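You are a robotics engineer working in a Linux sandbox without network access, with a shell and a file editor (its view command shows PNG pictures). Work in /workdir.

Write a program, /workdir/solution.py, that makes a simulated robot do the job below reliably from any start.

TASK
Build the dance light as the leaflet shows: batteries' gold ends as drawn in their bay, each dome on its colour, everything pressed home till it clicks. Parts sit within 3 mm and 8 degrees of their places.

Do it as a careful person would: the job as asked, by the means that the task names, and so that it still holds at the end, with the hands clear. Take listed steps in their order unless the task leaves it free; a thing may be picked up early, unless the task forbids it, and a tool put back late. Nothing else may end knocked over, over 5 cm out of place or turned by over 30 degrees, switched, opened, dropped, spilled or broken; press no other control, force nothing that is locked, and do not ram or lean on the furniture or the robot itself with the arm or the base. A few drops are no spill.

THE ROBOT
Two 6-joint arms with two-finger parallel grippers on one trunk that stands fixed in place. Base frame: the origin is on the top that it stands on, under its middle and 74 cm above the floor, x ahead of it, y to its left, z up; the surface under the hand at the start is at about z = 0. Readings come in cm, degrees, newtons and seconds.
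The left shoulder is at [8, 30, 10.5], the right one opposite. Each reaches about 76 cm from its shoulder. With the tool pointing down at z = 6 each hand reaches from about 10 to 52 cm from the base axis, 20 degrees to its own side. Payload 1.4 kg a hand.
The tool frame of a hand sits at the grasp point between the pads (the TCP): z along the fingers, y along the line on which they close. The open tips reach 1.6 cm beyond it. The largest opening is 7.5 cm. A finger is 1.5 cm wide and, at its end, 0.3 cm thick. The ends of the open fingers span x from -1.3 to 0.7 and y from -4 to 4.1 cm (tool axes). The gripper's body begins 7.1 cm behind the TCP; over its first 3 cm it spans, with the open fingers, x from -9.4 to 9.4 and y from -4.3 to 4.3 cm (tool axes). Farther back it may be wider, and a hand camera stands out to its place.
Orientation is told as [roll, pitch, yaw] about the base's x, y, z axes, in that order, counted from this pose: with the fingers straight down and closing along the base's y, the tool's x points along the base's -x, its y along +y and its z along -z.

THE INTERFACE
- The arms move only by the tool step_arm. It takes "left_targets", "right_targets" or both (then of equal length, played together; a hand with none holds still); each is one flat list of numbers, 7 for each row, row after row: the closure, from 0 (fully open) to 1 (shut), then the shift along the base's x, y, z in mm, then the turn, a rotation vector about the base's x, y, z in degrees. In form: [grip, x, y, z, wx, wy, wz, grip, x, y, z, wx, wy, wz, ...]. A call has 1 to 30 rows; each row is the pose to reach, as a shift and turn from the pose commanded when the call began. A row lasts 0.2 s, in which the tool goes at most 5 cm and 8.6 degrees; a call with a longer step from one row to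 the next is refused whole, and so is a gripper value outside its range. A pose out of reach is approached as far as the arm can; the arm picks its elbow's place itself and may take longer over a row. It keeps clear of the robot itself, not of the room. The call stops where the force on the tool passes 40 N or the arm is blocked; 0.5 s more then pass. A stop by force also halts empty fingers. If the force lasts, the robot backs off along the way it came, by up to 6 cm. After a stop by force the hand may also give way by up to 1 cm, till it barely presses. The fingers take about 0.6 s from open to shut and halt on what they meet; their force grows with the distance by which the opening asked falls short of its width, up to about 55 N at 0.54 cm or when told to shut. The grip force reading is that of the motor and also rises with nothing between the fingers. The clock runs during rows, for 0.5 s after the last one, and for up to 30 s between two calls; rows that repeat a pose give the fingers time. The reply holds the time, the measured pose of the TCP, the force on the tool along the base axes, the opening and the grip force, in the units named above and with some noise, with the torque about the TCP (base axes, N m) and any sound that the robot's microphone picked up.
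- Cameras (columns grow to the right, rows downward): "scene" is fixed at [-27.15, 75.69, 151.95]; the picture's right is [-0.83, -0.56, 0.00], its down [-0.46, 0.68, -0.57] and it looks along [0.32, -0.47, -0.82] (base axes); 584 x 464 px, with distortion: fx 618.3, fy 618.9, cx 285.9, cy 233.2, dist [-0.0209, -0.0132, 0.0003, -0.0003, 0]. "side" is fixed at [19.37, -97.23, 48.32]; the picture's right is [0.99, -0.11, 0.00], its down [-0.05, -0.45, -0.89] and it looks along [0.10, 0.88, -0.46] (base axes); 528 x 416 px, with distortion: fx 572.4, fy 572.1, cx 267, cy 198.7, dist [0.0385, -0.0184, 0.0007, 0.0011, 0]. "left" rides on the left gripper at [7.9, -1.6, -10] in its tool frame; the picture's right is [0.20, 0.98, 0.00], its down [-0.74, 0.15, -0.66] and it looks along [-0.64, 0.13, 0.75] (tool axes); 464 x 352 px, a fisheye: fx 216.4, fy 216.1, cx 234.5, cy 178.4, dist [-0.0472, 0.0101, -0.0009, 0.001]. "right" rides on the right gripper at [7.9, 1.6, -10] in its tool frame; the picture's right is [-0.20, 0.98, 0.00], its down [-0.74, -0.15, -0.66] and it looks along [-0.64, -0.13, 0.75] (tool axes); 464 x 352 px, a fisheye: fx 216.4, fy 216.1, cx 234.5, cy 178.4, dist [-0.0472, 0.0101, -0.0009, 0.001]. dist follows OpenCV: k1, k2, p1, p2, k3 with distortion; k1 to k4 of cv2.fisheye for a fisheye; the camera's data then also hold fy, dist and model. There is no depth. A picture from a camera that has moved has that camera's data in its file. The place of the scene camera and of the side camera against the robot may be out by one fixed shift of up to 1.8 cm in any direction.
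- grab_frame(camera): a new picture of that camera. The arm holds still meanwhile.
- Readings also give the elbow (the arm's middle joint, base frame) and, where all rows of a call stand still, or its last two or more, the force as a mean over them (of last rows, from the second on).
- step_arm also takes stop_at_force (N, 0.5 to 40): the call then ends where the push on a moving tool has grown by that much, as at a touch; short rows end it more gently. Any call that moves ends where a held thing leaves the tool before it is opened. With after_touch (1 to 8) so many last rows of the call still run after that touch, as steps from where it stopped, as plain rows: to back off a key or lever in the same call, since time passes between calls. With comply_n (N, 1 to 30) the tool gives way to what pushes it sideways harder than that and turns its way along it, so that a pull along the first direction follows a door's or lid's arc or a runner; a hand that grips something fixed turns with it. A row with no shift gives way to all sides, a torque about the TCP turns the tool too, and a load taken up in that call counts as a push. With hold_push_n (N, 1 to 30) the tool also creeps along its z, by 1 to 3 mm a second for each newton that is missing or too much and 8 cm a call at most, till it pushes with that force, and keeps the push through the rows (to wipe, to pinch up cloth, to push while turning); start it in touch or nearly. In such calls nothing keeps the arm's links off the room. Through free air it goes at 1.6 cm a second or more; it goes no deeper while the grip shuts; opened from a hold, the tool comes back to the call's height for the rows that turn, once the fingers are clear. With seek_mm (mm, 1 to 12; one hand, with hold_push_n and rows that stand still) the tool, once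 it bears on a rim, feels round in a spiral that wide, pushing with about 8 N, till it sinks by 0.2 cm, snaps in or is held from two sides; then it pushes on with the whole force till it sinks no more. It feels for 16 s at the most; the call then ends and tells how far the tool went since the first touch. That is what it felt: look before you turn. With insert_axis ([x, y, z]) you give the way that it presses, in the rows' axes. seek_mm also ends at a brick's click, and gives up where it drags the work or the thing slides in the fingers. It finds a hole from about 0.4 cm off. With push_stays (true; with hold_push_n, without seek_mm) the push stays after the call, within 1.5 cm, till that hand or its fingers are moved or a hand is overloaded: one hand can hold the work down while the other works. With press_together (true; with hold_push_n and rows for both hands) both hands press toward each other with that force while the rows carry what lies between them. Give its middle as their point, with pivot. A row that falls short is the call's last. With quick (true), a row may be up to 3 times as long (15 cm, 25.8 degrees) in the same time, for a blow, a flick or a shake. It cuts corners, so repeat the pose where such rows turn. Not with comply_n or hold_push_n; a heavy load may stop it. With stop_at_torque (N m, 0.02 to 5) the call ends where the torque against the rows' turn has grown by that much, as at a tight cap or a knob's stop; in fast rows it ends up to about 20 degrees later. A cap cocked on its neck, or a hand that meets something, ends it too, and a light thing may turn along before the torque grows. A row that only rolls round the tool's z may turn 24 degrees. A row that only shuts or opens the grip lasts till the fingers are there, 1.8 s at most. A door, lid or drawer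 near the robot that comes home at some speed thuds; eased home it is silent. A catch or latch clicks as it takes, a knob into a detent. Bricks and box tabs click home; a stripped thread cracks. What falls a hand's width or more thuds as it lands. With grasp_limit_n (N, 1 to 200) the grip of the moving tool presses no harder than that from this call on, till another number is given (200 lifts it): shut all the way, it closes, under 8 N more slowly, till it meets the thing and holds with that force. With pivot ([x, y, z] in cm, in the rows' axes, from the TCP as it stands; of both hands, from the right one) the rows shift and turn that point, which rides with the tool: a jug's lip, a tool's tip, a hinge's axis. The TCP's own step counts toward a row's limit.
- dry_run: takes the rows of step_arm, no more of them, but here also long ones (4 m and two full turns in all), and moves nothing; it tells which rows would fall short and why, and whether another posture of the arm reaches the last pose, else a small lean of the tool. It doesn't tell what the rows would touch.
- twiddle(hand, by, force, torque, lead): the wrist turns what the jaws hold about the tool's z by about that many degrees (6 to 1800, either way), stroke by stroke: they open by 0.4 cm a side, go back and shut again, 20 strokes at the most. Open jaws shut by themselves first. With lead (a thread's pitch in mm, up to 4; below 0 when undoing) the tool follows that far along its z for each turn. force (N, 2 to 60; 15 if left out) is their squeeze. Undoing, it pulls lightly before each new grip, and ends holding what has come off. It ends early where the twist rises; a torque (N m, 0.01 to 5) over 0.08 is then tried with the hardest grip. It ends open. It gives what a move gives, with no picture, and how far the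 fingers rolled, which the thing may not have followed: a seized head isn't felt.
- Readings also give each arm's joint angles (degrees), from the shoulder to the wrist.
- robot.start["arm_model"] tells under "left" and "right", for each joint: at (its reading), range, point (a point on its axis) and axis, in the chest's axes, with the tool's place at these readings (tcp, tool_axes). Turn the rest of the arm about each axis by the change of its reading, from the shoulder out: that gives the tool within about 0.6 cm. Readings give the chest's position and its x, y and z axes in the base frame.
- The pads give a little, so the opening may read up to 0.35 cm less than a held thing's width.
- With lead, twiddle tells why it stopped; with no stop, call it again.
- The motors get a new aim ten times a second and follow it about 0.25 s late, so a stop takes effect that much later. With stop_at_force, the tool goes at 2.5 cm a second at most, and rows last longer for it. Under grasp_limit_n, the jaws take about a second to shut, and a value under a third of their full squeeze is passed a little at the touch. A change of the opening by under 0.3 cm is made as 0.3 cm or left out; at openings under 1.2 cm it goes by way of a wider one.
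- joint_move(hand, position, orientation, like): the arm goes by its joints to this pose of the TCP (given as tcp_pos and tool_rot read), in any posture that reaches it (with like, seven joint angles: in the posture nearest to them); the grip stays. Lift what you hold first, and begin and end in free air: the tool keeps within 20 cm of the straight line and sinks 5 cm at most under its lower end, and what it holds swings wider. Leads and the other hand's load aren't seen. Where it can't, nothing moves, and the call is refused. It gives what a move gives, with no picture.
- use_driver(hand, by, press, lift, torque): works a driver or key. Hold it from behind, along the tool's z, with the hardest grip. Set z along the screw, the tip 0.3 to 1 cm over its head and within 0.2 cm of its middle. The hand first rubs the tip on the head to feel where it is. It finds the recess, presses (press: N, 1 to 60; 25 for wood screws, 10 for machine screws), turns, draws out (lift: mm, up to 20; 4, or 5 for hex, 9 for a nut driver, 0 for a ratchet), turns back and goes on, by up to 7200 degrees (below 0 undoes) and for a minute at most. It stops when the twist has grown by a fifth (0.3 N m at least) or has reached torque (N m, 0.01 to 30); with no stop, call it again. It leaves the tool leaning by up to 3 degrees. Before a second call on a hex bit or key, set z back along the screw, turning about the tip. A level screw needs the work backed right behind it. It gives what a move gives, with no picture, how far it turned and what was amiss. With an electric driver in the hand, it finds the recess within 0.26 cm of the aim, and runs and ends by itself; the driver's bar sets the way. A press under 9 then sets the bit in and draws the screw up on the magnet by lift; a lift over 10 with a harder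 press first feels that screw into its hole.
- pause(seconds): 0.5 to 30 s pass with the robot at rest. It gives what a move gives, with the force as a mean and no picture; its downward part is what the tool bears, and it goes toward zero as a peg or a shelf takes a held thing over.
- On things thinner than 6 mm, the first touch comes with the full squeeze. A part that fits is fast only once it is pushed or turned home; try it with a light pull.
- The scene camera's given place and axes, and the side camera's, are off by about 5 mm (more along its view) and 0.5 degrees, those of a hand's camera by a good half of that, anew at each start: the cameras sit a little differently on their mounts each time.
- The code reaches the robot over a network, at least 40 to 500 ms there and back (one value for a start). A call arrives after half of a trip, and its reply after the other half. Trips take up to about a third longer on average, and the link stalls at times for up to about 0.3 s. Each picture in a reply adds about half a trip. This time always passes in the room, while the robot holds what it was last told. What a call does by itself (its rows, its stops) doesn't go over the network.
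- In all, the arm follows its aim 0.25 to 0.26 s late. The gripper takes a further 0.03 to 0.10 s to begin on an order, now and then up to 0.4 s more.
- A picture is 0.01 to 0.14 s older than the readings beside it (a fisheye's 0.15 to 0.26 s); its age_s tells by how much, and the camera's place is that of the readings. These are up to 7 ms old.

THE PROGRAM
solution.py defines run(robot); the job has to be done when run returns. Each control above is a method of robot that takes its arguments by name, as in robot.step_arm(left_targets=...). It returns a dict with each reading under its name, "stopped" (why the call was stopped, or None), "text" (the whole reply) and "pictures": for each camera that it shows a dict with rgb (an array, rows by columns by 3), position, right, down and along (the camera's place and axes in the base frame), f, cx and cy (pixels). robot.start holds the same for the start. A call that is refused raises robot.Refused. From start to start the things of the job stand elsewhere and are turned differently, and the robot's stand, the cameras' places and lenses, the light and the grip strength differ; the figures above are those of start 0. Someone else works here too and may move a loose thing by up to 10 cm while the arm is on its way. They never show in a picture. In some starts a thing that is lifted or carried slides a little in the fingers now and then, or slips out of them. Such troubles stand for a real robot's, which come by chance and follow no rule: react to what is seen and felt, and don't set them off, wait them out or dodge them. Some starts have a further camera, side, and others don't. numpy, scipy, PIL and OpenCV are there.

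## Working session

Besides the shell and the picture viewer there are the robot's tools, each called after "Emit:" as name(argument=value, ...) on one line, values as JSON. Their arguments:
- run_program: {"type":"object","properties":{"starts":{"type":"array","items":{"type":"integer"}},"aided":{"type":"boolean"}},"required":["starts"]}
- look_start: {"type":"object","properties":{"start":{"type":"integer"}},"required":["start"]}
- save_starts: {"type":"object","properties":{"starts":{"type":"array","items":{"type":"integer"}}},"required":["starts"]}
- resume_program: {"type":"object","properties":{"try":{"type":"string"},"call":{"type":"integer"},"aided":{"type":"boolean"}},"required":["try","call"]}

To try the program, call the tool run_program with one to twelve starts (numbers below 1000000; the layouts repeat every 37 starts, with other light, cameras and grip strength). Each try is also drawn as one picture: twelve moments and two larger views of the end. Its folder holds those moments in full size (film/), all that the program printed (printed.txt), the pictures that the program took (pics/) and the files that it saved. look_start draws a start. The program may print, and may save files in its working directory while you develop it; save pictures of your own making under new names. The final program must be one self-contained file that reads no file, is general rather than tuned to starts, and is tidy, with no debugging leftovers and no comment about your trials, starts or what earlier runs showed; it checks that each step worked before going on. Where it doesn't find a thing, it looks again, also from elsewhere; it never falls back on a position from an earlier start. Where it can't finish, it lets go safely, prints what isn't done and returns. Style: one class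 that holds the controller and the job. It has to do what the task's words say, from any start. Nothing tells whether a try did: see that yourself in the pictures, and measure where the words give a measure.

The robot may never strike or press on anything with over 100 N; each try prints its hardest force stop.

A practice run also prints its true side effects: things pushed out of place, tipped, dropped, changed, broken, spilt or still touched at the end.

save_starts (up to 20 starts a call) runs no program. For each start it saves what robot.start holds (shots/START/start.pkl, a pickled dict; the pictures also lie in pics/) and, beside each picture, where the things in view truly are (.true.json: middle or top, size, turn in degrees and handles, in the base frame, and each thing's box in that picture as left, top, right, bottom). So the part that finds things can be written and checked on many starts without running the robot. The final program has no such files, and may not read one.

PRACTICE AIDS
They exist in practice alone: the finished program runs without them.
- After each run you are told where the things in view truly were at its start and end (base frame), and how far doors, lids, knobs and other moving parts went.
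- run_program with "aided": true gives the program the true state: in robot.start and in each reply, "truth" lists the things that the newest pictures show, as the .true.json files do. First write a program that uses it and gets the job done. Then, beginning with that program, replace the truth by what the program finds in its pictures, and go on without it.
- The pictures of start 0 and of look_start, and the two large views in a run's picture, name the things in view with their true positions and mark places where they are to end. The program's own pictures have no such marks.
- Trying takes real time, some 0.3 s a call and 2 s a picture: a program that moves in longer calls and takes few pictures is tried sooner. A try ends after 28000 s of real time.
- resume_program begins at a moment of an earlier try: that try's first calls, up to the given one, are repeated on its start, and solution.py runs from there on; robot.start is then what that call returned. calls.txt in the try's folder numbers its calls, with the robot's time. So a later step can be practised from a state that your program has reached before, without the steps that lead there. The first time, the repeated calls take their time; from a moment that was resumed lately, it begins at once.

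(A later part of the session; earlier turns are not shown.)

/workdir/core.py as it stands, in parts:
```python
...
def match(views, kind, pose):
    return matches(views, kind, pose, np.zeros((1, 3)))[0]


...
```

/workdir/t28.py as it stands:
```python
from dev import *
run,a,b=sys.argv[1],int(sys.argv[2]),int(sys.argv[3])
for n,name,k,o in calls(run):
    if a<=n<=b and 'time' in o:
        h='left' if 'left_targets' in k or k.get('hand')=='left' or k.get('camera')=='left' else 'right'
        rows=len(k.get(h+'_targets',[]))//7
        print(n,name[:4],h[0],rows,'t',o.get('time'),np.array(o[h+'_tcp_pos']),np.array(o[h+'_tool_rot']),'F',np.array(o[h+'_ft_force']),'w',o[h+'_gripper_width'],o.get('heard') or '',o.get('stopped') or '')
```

```bash
cd /workdir; cat > lg.py <<'EOF'
import sys,re,glob
run=glob.glob(f'/workdir/runs/{sys.argv[1]}')[0]; a=int(sys.argv[2]) if len(sys.argv)>2 else 0; b=int(sys.argv[3]) if len(sys.argv)>3 else 99999
skip=sys.argv[4].split(',') if len(sys.argv)>4 else []
for l in open(run+'/log.txt'):
    m=re.match(r'\[(\d+) \d+s\] (\S+)',l)
    if m and a<=int(m.group(1))<=b and m.group(2) not in skip:
        l=re.sub(r' +',' ',l.rstrip()).replace('[ ','[').replace(' ]',']').replace('0.','.').replace(' None','')
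        print(re.sub(r' \d+s\]',']',l)[:int(sys.argv[5]) if len(sys.argv)>5 else 150])
EOF
sed -i "s/.replace('0.','.').replace(' None','')/.replace(' None',''); l=re.sub(r'(?<![0-9])0\\\\.(?=[0-9])','.',l)/" lg.py; for s in 5 34; do echo "== $s"; python3 lg.py 026_start$s 110 275 kit,inspect; done; python3 t28.py 026_start5 129 132;  python3 t28.py 026_start34 129 132
```

```text
== 5
[113] ===== ball [2.8 0. 14.55] [39.85 -24.76 4.53]
[122] plan right [32. -32. 4.58] 5.41 7.0 [.02 -0. -1.] [-.01 -.02 -1.] [-13.54 -.98 116.53 63.27 93.27 86.69]
[126] hover [-.05 -.16 -.06] .21 -.0
[131] shut 7.04 [-.01 .09 3.06]
[132] Setback: the right arm was stopped on its way
[183] stock knob:.99@38,-38 bulb:.98@43,10 bulb:.97@46,32 bulb:.94@40,18 red:.92@53,-40 yellow:.91@31,-42 bulb:.89@36,15 orange:.86@14,-38 green:.84@2
[183] ===== ball [2.8 0. 14.55] [39.72 -24.88 4.55]
[192] plan right [32. -32. 4.58] 5.41 1.95 [.16 -.14 -.98] [.16 .28 -.95] [-37.41 .17 132.52 48.61 73.72 82.44]
[196] hover [-.07 -.04 .06] .24 -.0
[201] shut 1.88 [.11 -.05 1.02]
[216] plan right True 10.63 1.95 [.44 .69 -.58] [-.24 .73 -.64] [28.72 -13.03 119.14 59.47 42.74 106.83]
[220] hover [0. -.03 -.01] .36 -.0
[226] shut 1.88 [-.05 -.25 .84]
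[239] held [-.1 .04 .01] .61 .44 1.88
[241] spindle [-.45 .18 -.35] .47 [6.76 18.49 1.67] [.95 .3 -.02]
[242] held [.63 -2.08 .31] 13.5 .8 1.88
[247] peck [0. 0. 0.] [-.18 .02 .91] 5.2 .0 .0
[249] spindle [-.4 .25 -.25] .39 [6.65 18.41 1.6] [.95 .31 -0.]
[250] held [.19 -.42 .08] 2.72 .6 1.88
[255] peck [.04 0. -.17] [.1 .15 .39] 4.8 .2 .02
[256] press 18 [-.18 -.08 -.41] [0. .6 17.1] False
[259] spindle [-.38 .36 -.46] .42 [6.63 18.37 1.59] [.96 .3 -.01]
[260] held [-.14 1.08 .35] 7.18 .63 1.88
[263] peck [.04 -.04 -.27] [-.02 -.02 .16] 5.7 .53 .12
[264] press 18 [-.12 -.1 -.51] [-.7 2.6 16.9] True
[272] The dance light is built.
== 34
[111] peck [0. 0. -0.] [.16 -.09 -.17] 2.6 .81 .09
[112] press 18 [.03 -.19 -.42] [-1.4 -.6 17.4] True
[116] ===== ball [2.8 0. 14.55] [45.06 -5.68 4.5]
[124] plan left [44. 20. 3.78] 5.91 7.0 [.53 -.48 -.7] [-0. -.28 -.96] [12.25 27.25 82.6 69.72 73.56 -75.67]
[128] hover [-.1 -.09 .2] .81 -.0
[131] shut 6.89 [-.06 -.05 2.95]
[132] Setback: the left arm was stopped on its way
[178] stock bulb:1.0@43,43 bulb:.98@49,31 bulb:.97@49,35 bulb:.93@31,33 bulb:.92@44,30 yellow:.91@34,-28 red:.9@44,-24 cover:.89@29,46 blue:.88@35,-7 
[178] ===== ball [2.8 0. 14.55] [46.96 -6.58 5.25]
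[198] plan left [44. 20. 3.78] 4.98 7.0 [.65 .29 -.7] [-.05 -.72 -.69] [-10.68 41.01 84.13 72.97 44.72 65.15]
[202] hover [.04 .05 -.03] .27 -.0
[208] shut 7.3 [-.35 .12 3.33]
[209] Setback: the left arm was stopped on its way
[249] stock bulb:.97@43,43 bulb:.95@49,35 bulb:.92@31,33 cover:.91@29,46 yellow:.9@34,-28 red:.88@44,-24 purple:.87@25,-10 blue:.85@35,-7 orange:.84@1
[249] ===== ball [2.8 0. 14.55] [48.15 -6.01 4.54]
[259] plan left [44. 20. 3.78] 5.93 7.0 [.54 -.48 -.69] [-0. -.52 -.86] [4.69 25.86 87.14 67.16 58.26 -82.81]
[263] hover [.23 .02 .53] .69 -.0
[266] shut 6.9 [-.01 .11 2.95]
[267] Setback: the left arm was stopped on its way
129 step r 5 t 257.2 [ 40.97 -25.24   7.67] [-2.4 -2.9  3.8] F [-1.4 -0.9 -1.2] w 7.52  
130 step r 2 t 258.2 [ 41.03 -25.2    7.71] [-2.2 -3.1  4.4] F [ 1.1 -0.6  0. ] w 7.52  
131 step r 2 t 259.7 [ 41.02 -25.21   7.71] [-2.2 -3.1  4.4] F [1.  0.  1.9] w 7.04  
132 step r 4 t 262.4 [ 41.07 -25.31   9.36] [-2.3 -3.5  4.4] F [-1.5 -0.6  2.1] w 4.24  stopped in row 4 (right hand): the held thing left the tool; the commanded pose is now the measured one
129 step l 2 t 274.0 [43.18 -3.31  6.66] [ -2.1 -41.9 -40.4] F [ 0.  -0.2  0.2] w 7.5  
130 step l 3 t 275.3 [43.25 -3.35  6.15] [ -1.9 -41.9 -40.6] F [-0.2  0.5  0.8] w 7.5  
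131 step l 2 t 276.8 [43.35 -3.33  6.12] [ -1.5 -42.2 -41. ] F [-1.4  1.9  3. ] w 6.89  
132 step l 7 t 279.6 [43.4  -2.97  7.12] [ -1.3 -41.9 -41. ] F [-1.6  1.2 -1.1] w 4.12  stopped in row 7 (left hand): the held thing left the tool; the commanded pose is now the measured one
```

```bash
cd /workdir && for s in 7 19 30 35; do echo "== $s"; n=$(grep -m1 "===== ball\|no ball" runs/026_start$s/log.txt | sed 's/^\[\([0-9]*\).*/\1/'); python3 lg.py 026_start$s $n 9999 kit,inspect,stock,=====,hover,spindle 105; done; python3 lg.py 026_start34 270 999 kit,inspect,stock,=====,hover,spindle 105
```

```text
== 7
[154] plan right [46. -42. 3.78] 6.86 7.0 [.37 .33 -.87] [-.01 -.02 -1.] [-22.99 34.2 72.97 73.76 91.04 9
[161] shut 7.12 [-.07 -.06 2.78]
[179] plan right True 11.62 1.95 [.24 .41 -.88] [.85 -.18 -.5] [70.86 32.43 71.91 64.99 148.9 -100.79]
[186] shut .0 [-.12 -.08 .7]
[189] Setback: the fingers missed the ball
[201] plan right True 11.55 1.95 [.53 .46 -.71] [.85 -.18 -.5] [70.86 32.43 71.91 64.99 148.9 -100.79]
[208] shut 1.88 [-.37 -.06 .58]
[221] held [.64 -.12 .12] 1.34 .5 1.88
[224] held [-1.33 -.07 -.28] 7.44 .91 1.88
[229] peck [0. 0. 0.] [.17 -.03 1.08] 2.9 .0 .0
[232] held [-.22 .01 -.06] 1.98 .86 1.88
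[235] peck [-.04 0. -.03] [.07 -.14 1.] 5.0 .0 .0
[238] held [-.03 .01 -.02] .19 .87 1.88
[240] peck [-.08 .04 -.07] [.02 -.12 .98] 3.9 .0 .0
[243] held [-.26 .1 .08] 1.24 .84 1.88
[247] peck [-.08 .08 -.09] [-.11 .15 1.08] 4.5 .0 .0
[250] held [-.27 .04 .01] 1.58 .79 1.88
[254] peck [-.12 0. -.08] [-.04 .03 1.11] 5.0 .0 .0
[257] held [-.34 .09 .02] 2.0 .78 1.88
[261] peck [.12 .2 -.07] [.18 .35 1.15] 5.7 .0 .0
[264] held [-.03 -.13 .02] .86 .7 1.88
[268] peck [-.2 -.08 -.05] [-.29 -.04 1.16] 4.9 .0 .0
[271] held [-.13 .02 .03] .64 .72 1.88
[274] peck [.12 .16 -.03] [.16 .17 1.22] 5.5 .0 .0
[277] held [-.26 .07 -.04] 2.53 .75 1.88
[280] peck [-.16 -.2 -.02] [-.15 -.26 1.11] 3.8 .0 .0
[283] held [-.35 -0. -.1] 2.66 .82 1.88
[287] peck [-.12 .24 -.01] [-.22 .27 1.03] 4.8 .0 .0
[290] held [.13 -0. .21] 2.46 .79 1.88
[294] peck [.28 -.12 -.02] [.34 -.17 1.19] 4.8 .0 .0
[297] held [.02 -.1 -.02] .55 .73 1.88
[300] peck [-.16 -.04 -.01] [-.21 -.09 1.17] 3.8 .0 .0
[303] held [-.24 .04 .03] 1.38 .82 1.88
[307] peck [.04 .2 -0.] [-.02 .36 1.17] 4.2 .0 .0
[310] held [-.06 -.18 -.01] 1.08 .75 1.88
[314] peck [.08 -.32 -0.] [.18 -.31 1.19] 5.9 .0 .0
[322] Setback: the ball cannot be brought over its place in this grasp
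[343] plan right True 11.56 1.95 [-.13 .21 -.97] [.85 -.18 -.5] [70.77 32.62 71.64 64.78 149. -100.93]
[350] shut 1.92 [-.04 0. .77]
[363] held [.13 -.11 .01] 1.38 .35 1.92
[366] held [-.23 .04 .29] 1.75 .59 1.92
[371] peck [0. 0. 0.] [.25 .19 1.24] 4.8 .0 .0
[374] held [-.01 .01 .12] .76 .47 1.92
[378] peck [0. 0. .1] [.11 -.22 1.34] 5.2 .0 .0
[381] held [-.47 .12 -.02] 2.75 .51 1.92
[385] peck [-.04 0. .16] [-.02 .12 1.34] 5.6 .0 .0
[388] held [-.21 .03 -.08] 1.45 .53 1.92
[393] peck [-.08 -.04 .18] [-.15 -.13 .37] 6.3 .86 .1
[394] press 18 [-.02 .02 -.67] [1. 1.8 18.7] False
[395] press 25 [-.04 -0. -.84] [1.5 -.8 20.6] False
[404] The dance light is built.
== 19
[211] Setback: no ball is to be found
[246] Setback: no ball is to be found
[289] Setback: no ball is to be found
[329] plan right True 11.35 1.95 [.49 -.05 -.87] [.85 -.18 -.5] [75.52 17.68 93.2 68.78 150.3 -94.55]
[338] shut 1.89 [.11 .05 .98]
[350] held [.23 -.2 -0.] 1.53 .98 1.86
[353] held [-.52 -.03 .4] 1.81 .84 1.86
[358] peck [0. 0. 0.] [.18 -.07 1.14] 5.4 .0 .0
[361] held [-.12 -.07 .04] .88 .7 1.86
[365] peck [-.04 0. .02] [.08 -.06 1.16] 5.2 .0 .0
[368] held [-.04 .02 .06] .25 .77 1.86
[372] peck [-.08 .04 .03] [-.01 -.13 1.2] 5.5 .0 .0
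[375] held [-.02 .01 0.] .17 .74 1.86
[379] peck [-.08 .08 .04] [-.02 -.02 1.19] 7.0 .0 .0
[382] held [-.06 .06 .06] .46 .79 1.86
[385] peck [-.04 .16 .05] [-.02 .21 1.24] 4.8 .0 .0
[388] held [-.14 0. .01] .99 .79 1.86
[392] peck [-.2 0. .06] [-.2 -.01 1.3] 5.9 .0 .0
[395] held [.03 .05 -.04] .4 .79 1.86
[397] peck [.16 .16 .08] [.1 .33 1.29] 6.1 .0 .0
[400] held [.04 -.03 -.03] .08 .78 1.86
[404] peck [.2 .12 .09] [.16 -.03 1.23] 6.0 .0 .0
[407] held [-.03 .03 -.01] .26 .81 1.86
[411] peck [-.2 .16 .09] [-.19 .01 1.21] 5.6 .0 .0
[414] held [-.01 .01 .06] .29 .81 1.86
[418] peck [-.12 -.28 .09] [-.15 -.41 1.24] 5.1 .0 .0
[421] held [-.04 .03 .06] .25 .79 1.86
[425] peck [.2 .16 .09] [.29 .28 1.33] 6.3 .0 .0
[428] held [.09 .02 -.24] .08 .81 1.86
[430] peck [-.2 .2 .1] [-.31 .23 1.14] 5.4 .0 .0
[433] held [-.08 -.02 .21] .36 .83 1.86
[436] peck [.08 -.28 .09] [.12 -.2 1.32] 5.8 .0 .0
[439] held [0. -.02 -.14] .3 .87 1.86
[443] peck [-.2 -.2 .1] [-.24 -.13 1.17] 6.8 .0 .0
[457] held [.15 .08 -.06] .78 .94 1.86
[460] held [-.05 .04 .05] .07 .88 1.86
[466] peck [0. 0. 0.] [.1 -.34 .06] 5.2 .68 .08
[467] press 18 [-.12 -.06 -.36] [-2.4 .4 20.8] True
[475] The dance light is built.
== 30
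[121] plan right [38. -16. 4.58] 5.62 7.0 [.13 .51 -.85] [.47 -.21 -.86] [32.53 5.35 111.96 43.02 115.08 
[129] shut 7.02 [-.02 -.02 3.07]
[149] Setback: the ball is not where it was seen
[191] plan right [42. -14. 4.58] 5.66 7.0 [.57 -.36 -.74] [.69 -0. -.72] [32.18 .77 124.39 14.62 111.26 2
[201] shut 6.88 [-.14 .14 3.1]
[202] Setback: the right arm was stopped on its way
[254] plan right True 10.55 1.95 [.07 -.07 -1.] [-.2 .61 -.77] [36.32 26.38 69.05 68.62 51.54 112.88]
[261] shut 1.87 [-.07 0. .84]
[272] held [-.15 .22 -.08] .58 .89 1.87
[277] held [.05 -.06 -0.] .25 .72 1.87
[282] peck [0. 0. 0.] [.13 .08 1.05] 5.4 .0 .0
[285] held [.25 -.32 .11] 2.14 .71 1.87
[289] peck [-.04 -.04 -.05] [-.23 -.12 1.12] 4.5 .0 .0
[292] held [-.13 .3 -.07] 1.84 .64 1.87
[296] peck [-.04 0. -.03] [.04 .2 1.05] 5.0 .0 .0
[299] held [.11 -.02 -.01] .66 .65 1.87
[303] peck [0. -.08 -.04] [-.13 -.2 1.01] 3.9 .0 .0
[306] held [.08 -.39 -.02] 1.97 .68 1.87
[311] peck [0. -.04 -.06] [.17 -.09 -.04] 6.2 .87 .1
[312] press 18 [-.14 -.15 -.48] [-1.8 -.7 16.9] False
[313] press 25 [-.16 -.21 -.85] [-2. -.2 22.5] True
[321] The dance light is built.
== 35
[120] plan right [34. -34. 3.78] 5.32 1.95 [.68 .01 -.74] [.16 .28 -.95] [-37.48 9.06 125.47 49.71 71.18 
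[128] shut 1.82 [.21 .17 1.16]
[146] plan right True 6.26 1.95 [.37 .67 -.65] [-.47 .81 -.34] [36.84 42.51 64.08 54.46 20.09 110.06]
[153] shut 1.9 [-.11 .09 .79]
[163] held [.11 -.33 -.28] 1.98 .27 1.9
[167] held [-.47 .71 .11] 7.27 .82 1.9
[172] peck [0. 0. 0.] [-.13 .14 1.04] 3.7 .0 .0
[175] held [.04 -.01 -.01] .22 .71 1.9
[178] peck [.04 -.04 -.06] [-.04 -.05 1.05] 4.8 .0 .0
[181] held [.11 .07 -.1] .81 .78 1.9
[184] peck [.12 .04 -.07] [.21 .14 .94] 3.8 .0 .0
[187] held [.06 -.06 .25] .25 .76 1.9
[191] peck [.08 -.08 -.1] [.19 -.12 1.19] 5.8 .0 .0
[194] held [-.01 .19 -.35] .47 .81 1.9
[198] peck [-.08 -.12 -.07] [-.29 -.16 .88] 5.8 .0 .0
[201] held [.08 0. .01] .44 .8 1.9
[206] peck [.04 .08 -.1] [.17 .19 -.16] 5.2 .81 .09
[207] press 18 [-.02 -.1 -.53] [-2.7 -.2 18.4] False
[208] press 25 [-.1 -.08 -.62] [-3.2 -2. 18.6] False
[212] held [.03 -.15 .18] .52 .79 1.9
[217] peck [.08 .16 -.11] [.12 .12 -.02] 5.0 .29 .7
[218] press 18 [-.02 -.08 -.52] [-3.6 -1.9 18.6] False
[222] held [-.16 .28 -.15] 1.78 .81 1.9
[226] peck [.08 .16 -.12] [.04 .16 .85] 3.2 .0 .01
[229] held [.06 -.32 .29] 2.12 .74 1.9
[234] peck [.12 .12 -.14] [.02 .09 .09] 3.7 .09 .89
[237] held [-.11 .21 -.25] 1.77 .8 1.9
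[241] peck [.08 .12 -.12] [.2 .17 .95] 5.9 .0 .0
[244] held [.08 -.07 -0.] .93 .75 1.9
[248] peck [.08 .08 -.13] [.1 .04 .94] 4.9 .0 .0
[251] held [.02 .03 -.01] .23 .81 1.9
[256] peck [.08 .16 -.14] [-.05 .27 -.11] 5.9 .08 .9
[259] held [.05 .01 -.02] .42 .81 1.9
[264] peck [.04 .2 -.15] [.26 .12 -.13] 4.5 .05 .81
[267] held [-.06 -.1 .21] .55 .82 1.9
[272] peck [.08 .2 -.15] [-.01 .14 .05] 6.8 .06 .93
[285] held [-.05 .28 -.2] 1.52 1.08 1.9
[288] held [.21 -.4 .1] 2.41 .87 1.9
[293] peck [0. 0. 0.] [-.02 .08 1.02] 4.0 .0 .0
[296] held [.06 -.03 -.28] .91 .87 1.9
[301] peck [0. -.08 -.08] [-.2 -.08 .7] 6.6 .01 .0
[304] held [.15 -.15 -.03] 1.26 .9 1.9
[309] peck [.08 -.08 -.21] [.41 -.08 -.28] 5.8 .7 .08
[310] press 18 [-.01 -.03 -.71] [-5.2 -1.1 16.7] True
[318] The dance light is built.
[318] plan left [44. 20. 3.78] 4.98 7.0 [.48 -.69 -.54] [.15 -.74 -.65] [-12.58 28.6 106.74 48.72 39.92 8
[325] shut 6.62 [-.05 .08 3.02]
[326] Setback: the left arm was stopped on its way
[370] plan left [44. 20. 3.78] 4.97 7.0 [.48 -.69 -.54] [.15 -.74 -.65] [-12.56 28.65 106.68 48.75 39.92 
[380] shut 6.82 [-.1 -.02 3.03]
[383] Setback: the left arm was stopped on its way
[435] Setback: the ball is not where it was seen
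[485] plan left [44. 20. 3.78] 5.93 1.95 [.8 -.25 -.55] [-0. .33 -.95] [31.47 49.08 63.49 80.9 105.21 -55
[492] shut 1.91 [-.17 .25 .85]
[511] plan right True 10.93 1.95 [.1 .69 -.72] [-.43 .75 -.5] [42.54 17.03 95.45 47.26 32.4 110.37]
[518] shut 1.87 [-.31 .08 .83]
[529] held [.15 -.13 0.] .74 .31 1.87
[533] held [1.65 -2.89 .87] 21.31 .58 1.87
[533] Setback: the ball cannot be brought over its place in this grasp
[557] Setback: the ball is not where it was seen
[561] Not done: ball
```

```bash
cd /workdir; ls; wc -l src/*.py
```

```text
__pycache__
build.py
cal1.pkl
cal1.py
cal2.py
cal3.py
cal4.py
cal5.py
core.py
dev.py
e1.py
ed.py
exp.py
geo1.py
geo2.py
geo3.py
kin.py
kin2.py
lg.py
parts0.pkl
pics
runs
shots
sol_dev.py
solution.py
src
start0
t1.py
t10.py
t11.py
t12.py
t13.py
t14.py
t15.py
t16.py
t17.py
t18.py
t19.py
t2.py
t20.py
t21.py
t22.py
t23.py
t24.py
t25.py
t26.py
t27.py
t28.py
t29.py
t3.py
t30.py
t31.py
t32.py
t33.py
t34.py
t35.py
t36.py
t37.py
t4.py
t5.py
t6.py
t7.py
t8.py
t9.py
v
vis0.py
vz.py
xlib.py
   231 src/a_geometry.py
   217 src/b_shapes.py
   182 src/c_kitvision.py
   254 src/d_partvision.py
   181 src/e_room.py
   390 src/k_control.py
   106 src/m_plan.py
   274 src/n_handle.py
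    92 src/p_job.py
  1927 total
```

```bash
cd /workdir; cat src/n_handle.py
```

```text
    # ---- handling a part

    def inspect(self, arm, part):
        """Looks closely at a loose part, from as many sides as it takes to be sure how it lies."""
        middle, views = middle_of(part.kind, part.pose), []
        reach = 22 if part.kind in ('ball', 'cover') else 16
        choices = np.vstack([self.viewpoints(arm, middle, reach + more, 48, 2000, 1.5) for more in (0, 5, 11)])
        sights = (self.tool(arm, choices) @ arm.seat)[:, :3, 3] - middle
        cost, apart, fit = 2 * angle_between(sights, Z) + 10 * norm(sights), np.full(len(choices), 45.0), -1
        for _ in range(min(5, len(choices))):
            best = (cost + np.abs(choices - arm.q).max(1) - 7 * np.minimum(apart, 35 + 5 * len(views))).argmin()
            apart = np.minimum(apart, angle_between(sights, sights[best]))
            views += self.tour(arm, [choices[best]])
            if len(views) >= 2 + (part.kind in ('knob', 'ball', 'spindle')):
                pose, fit, lead = locate_closely(views, part, levels_near(self.room, middle))
                self.note('inspect', len(views), middle_of(part.kind, pose) - middle, pose[:3, 2], fit, lead)
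                if fit > KINDS[part.kind].least + 0.2 and lead > 0.1 or fit < KINDS[part.kind].least - 0.15 or len(views) > 3:
                    break
        if fit < KINDS[part.kind].least:
            self.mistakes.append(part)
            self.parts = [other for other in self.parts if other is not part]
            raise Setback('the %s is not where it was seen' % part.kind)
        part.pose = pose

    def resight(self, views, part, pose, axes, spread, sways=(0,)):
        """Where a part is, and how well it fits there, going by pictures that are all taken from about one side."""
        poses = axes @ turn(1, np.array(sways)) @ invert(axes) @ pose
        rough = scan(views, part, poses, 0.6, 0.08, middle_of(part.kind, pose) - views[-1].pose[:3, 3], 0.15)[0]
        pose = refine(views, part.kind, rough, rough @ invert(pose) @ axes, spread, (0.15, 0.1, 0.1))
        return pose, match(views, part.kind, pose)

    def pick(self, part, plan):
        arm, middle = plan.arm, middle_of(part.kind, part.pose)
        self.set_grip(arm, plan.grip.opening)
        self.travel(arm, self.postures(arm, shift(0, 0, HOVER) @ plan.take))
        view = mask_hand(self.look(arm), arm.width + 0.2, 0)
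        pose, fit = self.resight([view], part, part.pose, shift(middle), [0.15, 0.15, 0.1, 0.5, 0.5, 1.5])
        self.note('hover', middle_of(part.kind, pose) - middle, fit, looks_right([view], part, pose))
        if fit + looks_right([view], part, pose) < -0.05:
            raise Setback('the %s is no longer under the hand' % part.kind)
        take = plan.take
        if fit > 0.35 + 0.1 * (part.kind == 'ball'):
            take, part.pose = pose @ invert(part.pose) @ take, pose
        self.glide(arm, shift(0, 0, 0.7) @ take)
        self.glide(arm, take, 0.25)
        self.settle(arm, take, FINGER_TIP * Z, [0.13, 0.13, 0.16], 3)
        self.set_grip(arm, 0, grasp_limit_n=GRIP_FORCE if plan.grip.firm else NIP_FORCE)
        grasp = invert(self.tool(arm)) @ part.pose
        pinch = apply(grasp, plan.height * Z)
        arm.held, part.grip, part.pinch, part.grasp = part, plan.grip, pinch * [1, 0, 1], shift(0, -pinch[1], 0) @ grasp
        self.note('shut', arm.width, pinch)
        if not self.is_held(arm):
            self.let_go(arm)
            raise Setback('the fingers missed the %s' % part.kind)

    def lift(self, arm):
        self.glide(arm, shift(0, 0, 1) @ self.tool(arm), 0.4)
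        self.glide(arm, shift(0, 0, HOVER - 0.5) @ self.tool(arm))

    def is_held(self, arm):
        grip = arm.held.grip
        return grip.play[0] < arm.width - grip.width < grip.play[1]

    def see_held(self, arm, views, sways=(0,)):
        """Learns from pictures how the part sits in the fingers."""
        part, tool = arm.held, self.tool(arm)
        if not self.is_held(arm):
            raise Setback('the %s has slipped' % part.kind)
        views = [mask_hand(view, arm.width + 0.3, 0) for view in views]
        for view in views:
            view.pose, view.plain = tool @ invert(view.tool) @ view.pose, False
        before = tool @ part.grasp
        pose, fit = self.resight(views, part, before, tool @ shift(part.pinch), [0.1, 0.1, 0.1, 0.7, 1.5, 0.7], sways)
        part.grasp = invert(tool) @ pose
        self.note('held', apply(pose, KINDS[part.kind].nose * Z) - apply(before, KINDS[part.kind].nose * Z),
                  angle_between(pose[:3, 2], before[:3, 2]), fit, arm.width)

    def see_ball(self, arm, goal):
        """Learns how the ball hangs over the spindle, with the other hand's camera looking on from the side."""
        other, spindle = self.other(arm), self.like(Record(kind='spindle', colour=None))[0]
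        if is_parked(other):
            target = goal[:3, 3] - 2 * Z
            choices = np.vstack([self.viewpoints(other, target, reach, 88, 5000) for reach in (20, 24, 28, 33)])
            sights = (self.tool(other, choices) @ other.seat)[:, :3, 3] - target
            cost = 2 * np.abs(angle_between(sights, Z) - 78) - 90 * np.abs(unit(sights) @ self.tool(arm)[:3, 1]) + 2 * norm(sights)
            view = next((view for q in choices[np.argsort(cost)[:4]] for view in self.tour(other, [q])), None)
            if view is None:
                return
        else:
            view = self.look(other)
        place = goal @ invert(arm.held.seat) @ spindle.seat
        seen, fit = self.resight([view], spindle, place, place, [0.1, 0.1, 0.1, 0.05, 0.05, 0.05])
        self.note('spindle', (seen - place)[:3, 3], fit, view.pose[:3, 3] - goal[:3, 3], self.tool(arm)[:3, 1])
        if fit > 0.3:
            view.pose = place @ invert(seen) @ view.pose
        view.field, view.tool = view.free, self.tool(arm)
        self.see_held(arm, [self.look(arm), view], np.arange(-26, 27, 2))

    def holding_at(self, arm, goal, like):
        """The tool's pose, near another, that puts the held part at a goal."""
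        part = arm.held
        return nearest_twin(part.kind, goal, like @ part.grasp) @ invert(part.grasp)

    def bring_over(self, arm, leave):
        """Holds the part over its seat and looks at both; gives the seat's pose and the tool's pose there."""
        part, checked = arm.held, False
        for _ in range(4):
            goal = self.kit @ part.seat
            above = shift(0, 0, KINDS[part.kind].clear + 1.5) @ self.holding_at(arm, goal, leave)
            aside = shift(2.5 * unit(self.kit[:3, :3] @ (HUB - part.seat[:3, 3] + 0.1 * X) * [1, 1, 0]) + 1.5 * Z) @ above
            q = self.postures(arm, np.array([aside, shift(0, 0, 1.5) @ above, above]))
            q = q[joint_margin(q) > 0]
            if not len(q):
                raise NoWay('the place of the %s is out of reach' % part.kind)
            self.travel(arm, q[np.minimum(self.gap(arm, q), 1.0).argmax()])
            self.forget_kit(0.05, 0.15)
            views = [self.look(arm)]
            kit = self.sight_kit(arm, views[0])
            if kit is None and not checked:
                self.find_base(arm)
                checked = True
            elif norm((self.kit @ part.seat - goal)[:3, 3]) < 1:
                self.glide(arm, above)
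                views.append(self.look(arm))
                kit = next(kit for kit in (self.sight_kit(arm, views[1]), kit, self.kit) if kit is not None)
                self.see_held(arm, views)
                goal = kit @ part.seat
                if part.kind == 'ball':
                    self.see_ball(arm, goal)
                tool = self.holding_at(arm, goal, leave)
                if joint_margin(self.postures(arm, tool)) > -1:
                    return goal, tool
            (leave,), (score,) = self.options(arm, part, self.kit @ part.seat, invert(part.grasp)[None], part.grip, True)
            if not score > -3:
                break
        raise Setback('the %s cannot be brought over its place in this grasp' % part.kind)

    def press_home(self, arm, point, forces):
        """Presses the held part down where it is, harder and harder till it clicks, and eases off again."""
        tool = self.tool(arm)
        for force in forces:
            if not self.clicked:
                self.press(arm, tool, point, force)
                self.note('press', force, (self.tool(arm) - tool)[:3, 3], arm.force, self.clicked, self.reply['stopped'])
        self.press(arm, shift(0, 0, -0.1) @ tool, point, 0)

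    def peck(self, arm, goal, tool):
        """Feels for the hole, always where it most likely is, and presses there; True once the part sits in it."""
        part, kind = arm.held, KINDS[arm.held.kind]
        nose, mouth = apply(part.grasp, kind.nose * Z), apply(goal, kind.nose * Z)
        swings = part.kind == 'ball'  # it is held so far from its nose that a touch may turn it in the fingers
        steps = np.arange(-0.72, 0.73, 0.04)
        holes = np.stack(combinations(steps, steps, steps[::2]), 1).reshape(len(steps) ** 2, -1, 3)
        sight = unit(apply(tool, arm.seat[:3, 3]) - mouth)
        doubt = ((0.08 + 0.012 * norm(nose - part.pinch)) ** 2 * np.eye(3) + 0.17 ** 2 * np.outer(sight, sight)
                 + 0.08 ** 2 * np.outer(Z, Z))
        # How likely it is that the hole is at each place and depth, and that this grasp can make the part click, or cannot.
        belief = np.multiply.outer([0.9, 0.1], (1 + (holes @ np.linalg.inv(doubt) * holes).sum(-1) / 4) ** -3.5)
        places, depths = holes[:, 0] * [1, 1, 0], holes[0, :, 2]
        nearness = np.exp(-(norm(places[:, None] - places) / kind.catch) ** 2 / 2)
        bias, presses, self.clicked = np.zeros(3), 0, False

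        def miss():
            return apply(self.tool(arm), nose) - mouth

        def likely(height):
            return (1 + (height / 0.1) ** 2 / 3) ** -2
        self.glide(arm, shift(0, 0, kind.clear + 0.4) @ tool, 0.4)
        for count in range(14):
            sought = belief[int(belief[1].sum() > 0.7 * belief.sum())]
            aim = places[(nearness @ sought.sum(1)).argmax()] + Z * np.average(depths, weights=sought.sum(0))
            if count:
                self.glide(arm, shift(miss() * [1, 1, 0] + (aim[2] + kind.rim + 0.35) * Z) @ tool, 0.3)
                if swings:
                    self.see_ball(arm, goal)
                    nose, tool = apply(part.grasp, kind.nose * Z), self.holding_at(arm, goal, tool)
            seated = shift(aim - bias) @ tool
            hover = shift(0, 0, kind.rim + (0.3 if count else 0.45)) @ seated
            self.glide(arm, hover, 0.3)
            self.settle(arm, hover, nose, [0.08, 0.08, 0.27], 2)
            way = self.line(arm, shift(0, 0, kind.rim - 0.2) @ seated)
            for height in (kind.rim / 2, 0) if swings else (0,):
                self.press(arm, shift(0, 0, height) @ seated, mouth, 2, way)
                touch, way = miss(), ()
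                if touch[2] > aim[2] + height + 0.3:
                    break
            bias += 0.5 * (touch - aim) * [1, 1, 0]
            inside = 0.9 * np.exp(-(norm(places - touch * [1, 1, 0]) / (1.2 * kind.catch)) ** 3)[:, None]
            sunk = belief * inside * likely(touch[2] - depths - 0.08)
            stuck = belief * (1 - inside) * (likely(touch[2] - depths - kind.rim + 0.08) + 0.003)
            chance = sunk[0].sum() / (sunk + stuck).sum()
            self.note('peck', aim, touch, arm.force[2], chance, sunk[1].sum() / (sunk + stuck).sum())
            if not self.clicked and (touch[2] < -0.9 or not self.is_held(arm)):
                break
            if chance > 0.12 or self.clicked:
                self.press_home(arm, mouth, (18, 25) if chance > 0.4 else (18,))
                sunk[0] *= 0.03 if chance > 0.4 else 0.2
                presses += 1
            if self.clicked or sunk.sum() > 0.9 * (sunk + stuck).sum() and not swings:
                return True
            belief = (sunk + stuck) / (sunk + stuck).sum()
            if presses > 3:
                break
        self.glide(arm, shift(miss() * [1, 1, 0] + (kind.clear + 1.5) * Z) @ tool, 0.5)
        return False

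    def regrasp(self, arm):
        """Lets go of a part that sits in its hole and takes it again in the grasp that is best for pressing."""
        part = arm.held
        self.let_go(arm)
        homes = self.ends(part, self.kit @ part.seat, self.arms, True)
        plan = self.carry(part, homes, homes)
        part.pose, plan.take = shift(0, 0, 0.3) @ self.kit @ part.seat, shift(0, 0, 0.3) @ plan.take
        self.note('regrasp', plan.arm.name, plan.take[:3, 2], plan.score)
        self.pick(part, plan)
        return plan

    def insert(self, part, plan):
        for _ in range(3):
            if self.peck(plan.arm, *self.bring_over(plan.arm, plan.leave)) and not self.clicked:
                plan = self.regrasp(plan.arm)
                self.press_home(plan.arm, part.pose[:3, 3], (18, 26))
                if not self.clicked:
                    self.lift(plan.arm)
            if self.clicked:
                part.built = True
                return self.let_go(plan.arm)
        raise Setback('the %s did not click home' % part.kind)

    def lay_down(self, arm, rest, leave):
        part = arm.held
        tool, middle = self.holding_at(arm, rest, leave), middle_of(part.kind, rest)
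        self.travel(arm, self.postures(arm, shift(0, 0, HOVER) @ tool))
        self.glide(arm, shift(0, 0, 0.5) @ tool)
        self.press(arm, tool, middle, 2)
        self.press(arm, self.tool(arm), middle, 0)
        part.pose = shift((self.tool(arm) - tool)[:3, 3] * [1, 1, 0]) @ rest
        self.let_go(arm)

    def put_aside(self, arm):
        """Lays down what the hand holds, where it can well be taken again."""
        part = arm.held
        rests = [rest for _, rest in self.rests(part, self.ends(part, self.kit @ part.seat, self.arms, True))[:300]]
        as_held = shift(0, 0, -(skin(part.kind, 8) @ (self.tool(arm) @ part.grasp)[2, :3]).min())
        as_held[:3, :3] = (self.tool(arm) @ part.grasp)[:3, :3]
        for rest in rests + list(shift(self.free_spots(part)) @ as_held):
            (leave,), (score,) = self.options(arm, part, rest, invert(part.grasp)[None], part.grip)
            if score > 0:
                return self.lay_down(arm, rest, leave)
        raise Setback('there is no place for the %s' % part.kind)

    def let_go(self, arm):
        self.set_grip(arm, arm.held.grip.width + RELEASE_GAP)
        arm.held = None
        self.lift(arm)

    def build_in(self, part):
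        """Brings a loose part home, by way of a better place on the table if need be."""
        for _ in range(4):
            arm, pose = self.plan(part, self.arms).arm, part.pose
            self.inspect(arm, part)
            plan = self.plan(part, self.arms if angle_between(pose[:3, 2], part.pose[:3, 2]) > 40 else [arm])
            if plan.arm is not arm:
                continue
            if not np.isfinite(plan.score):
                raise Setback('there is no way to take the %s' % part.kind)
            self.note('plan', plan.arm.name, plan.rest is None or plan.rest[:3, 3], plan.score, plan.grip.width, plan.take[:3, 2], plan.leave[:3, 2],
                      self.postures(plan.arm, plan.leave))
            self.pick(part, plan)
            self.lift(plan.arm)
            if plan.rest is None:
                return self.insert(part, plan)
            self.lay_down(plan.arm, plan.rest, plan.leave)
        raise Setback('the %s could not be brought into a good grasp' % part.kind)
```

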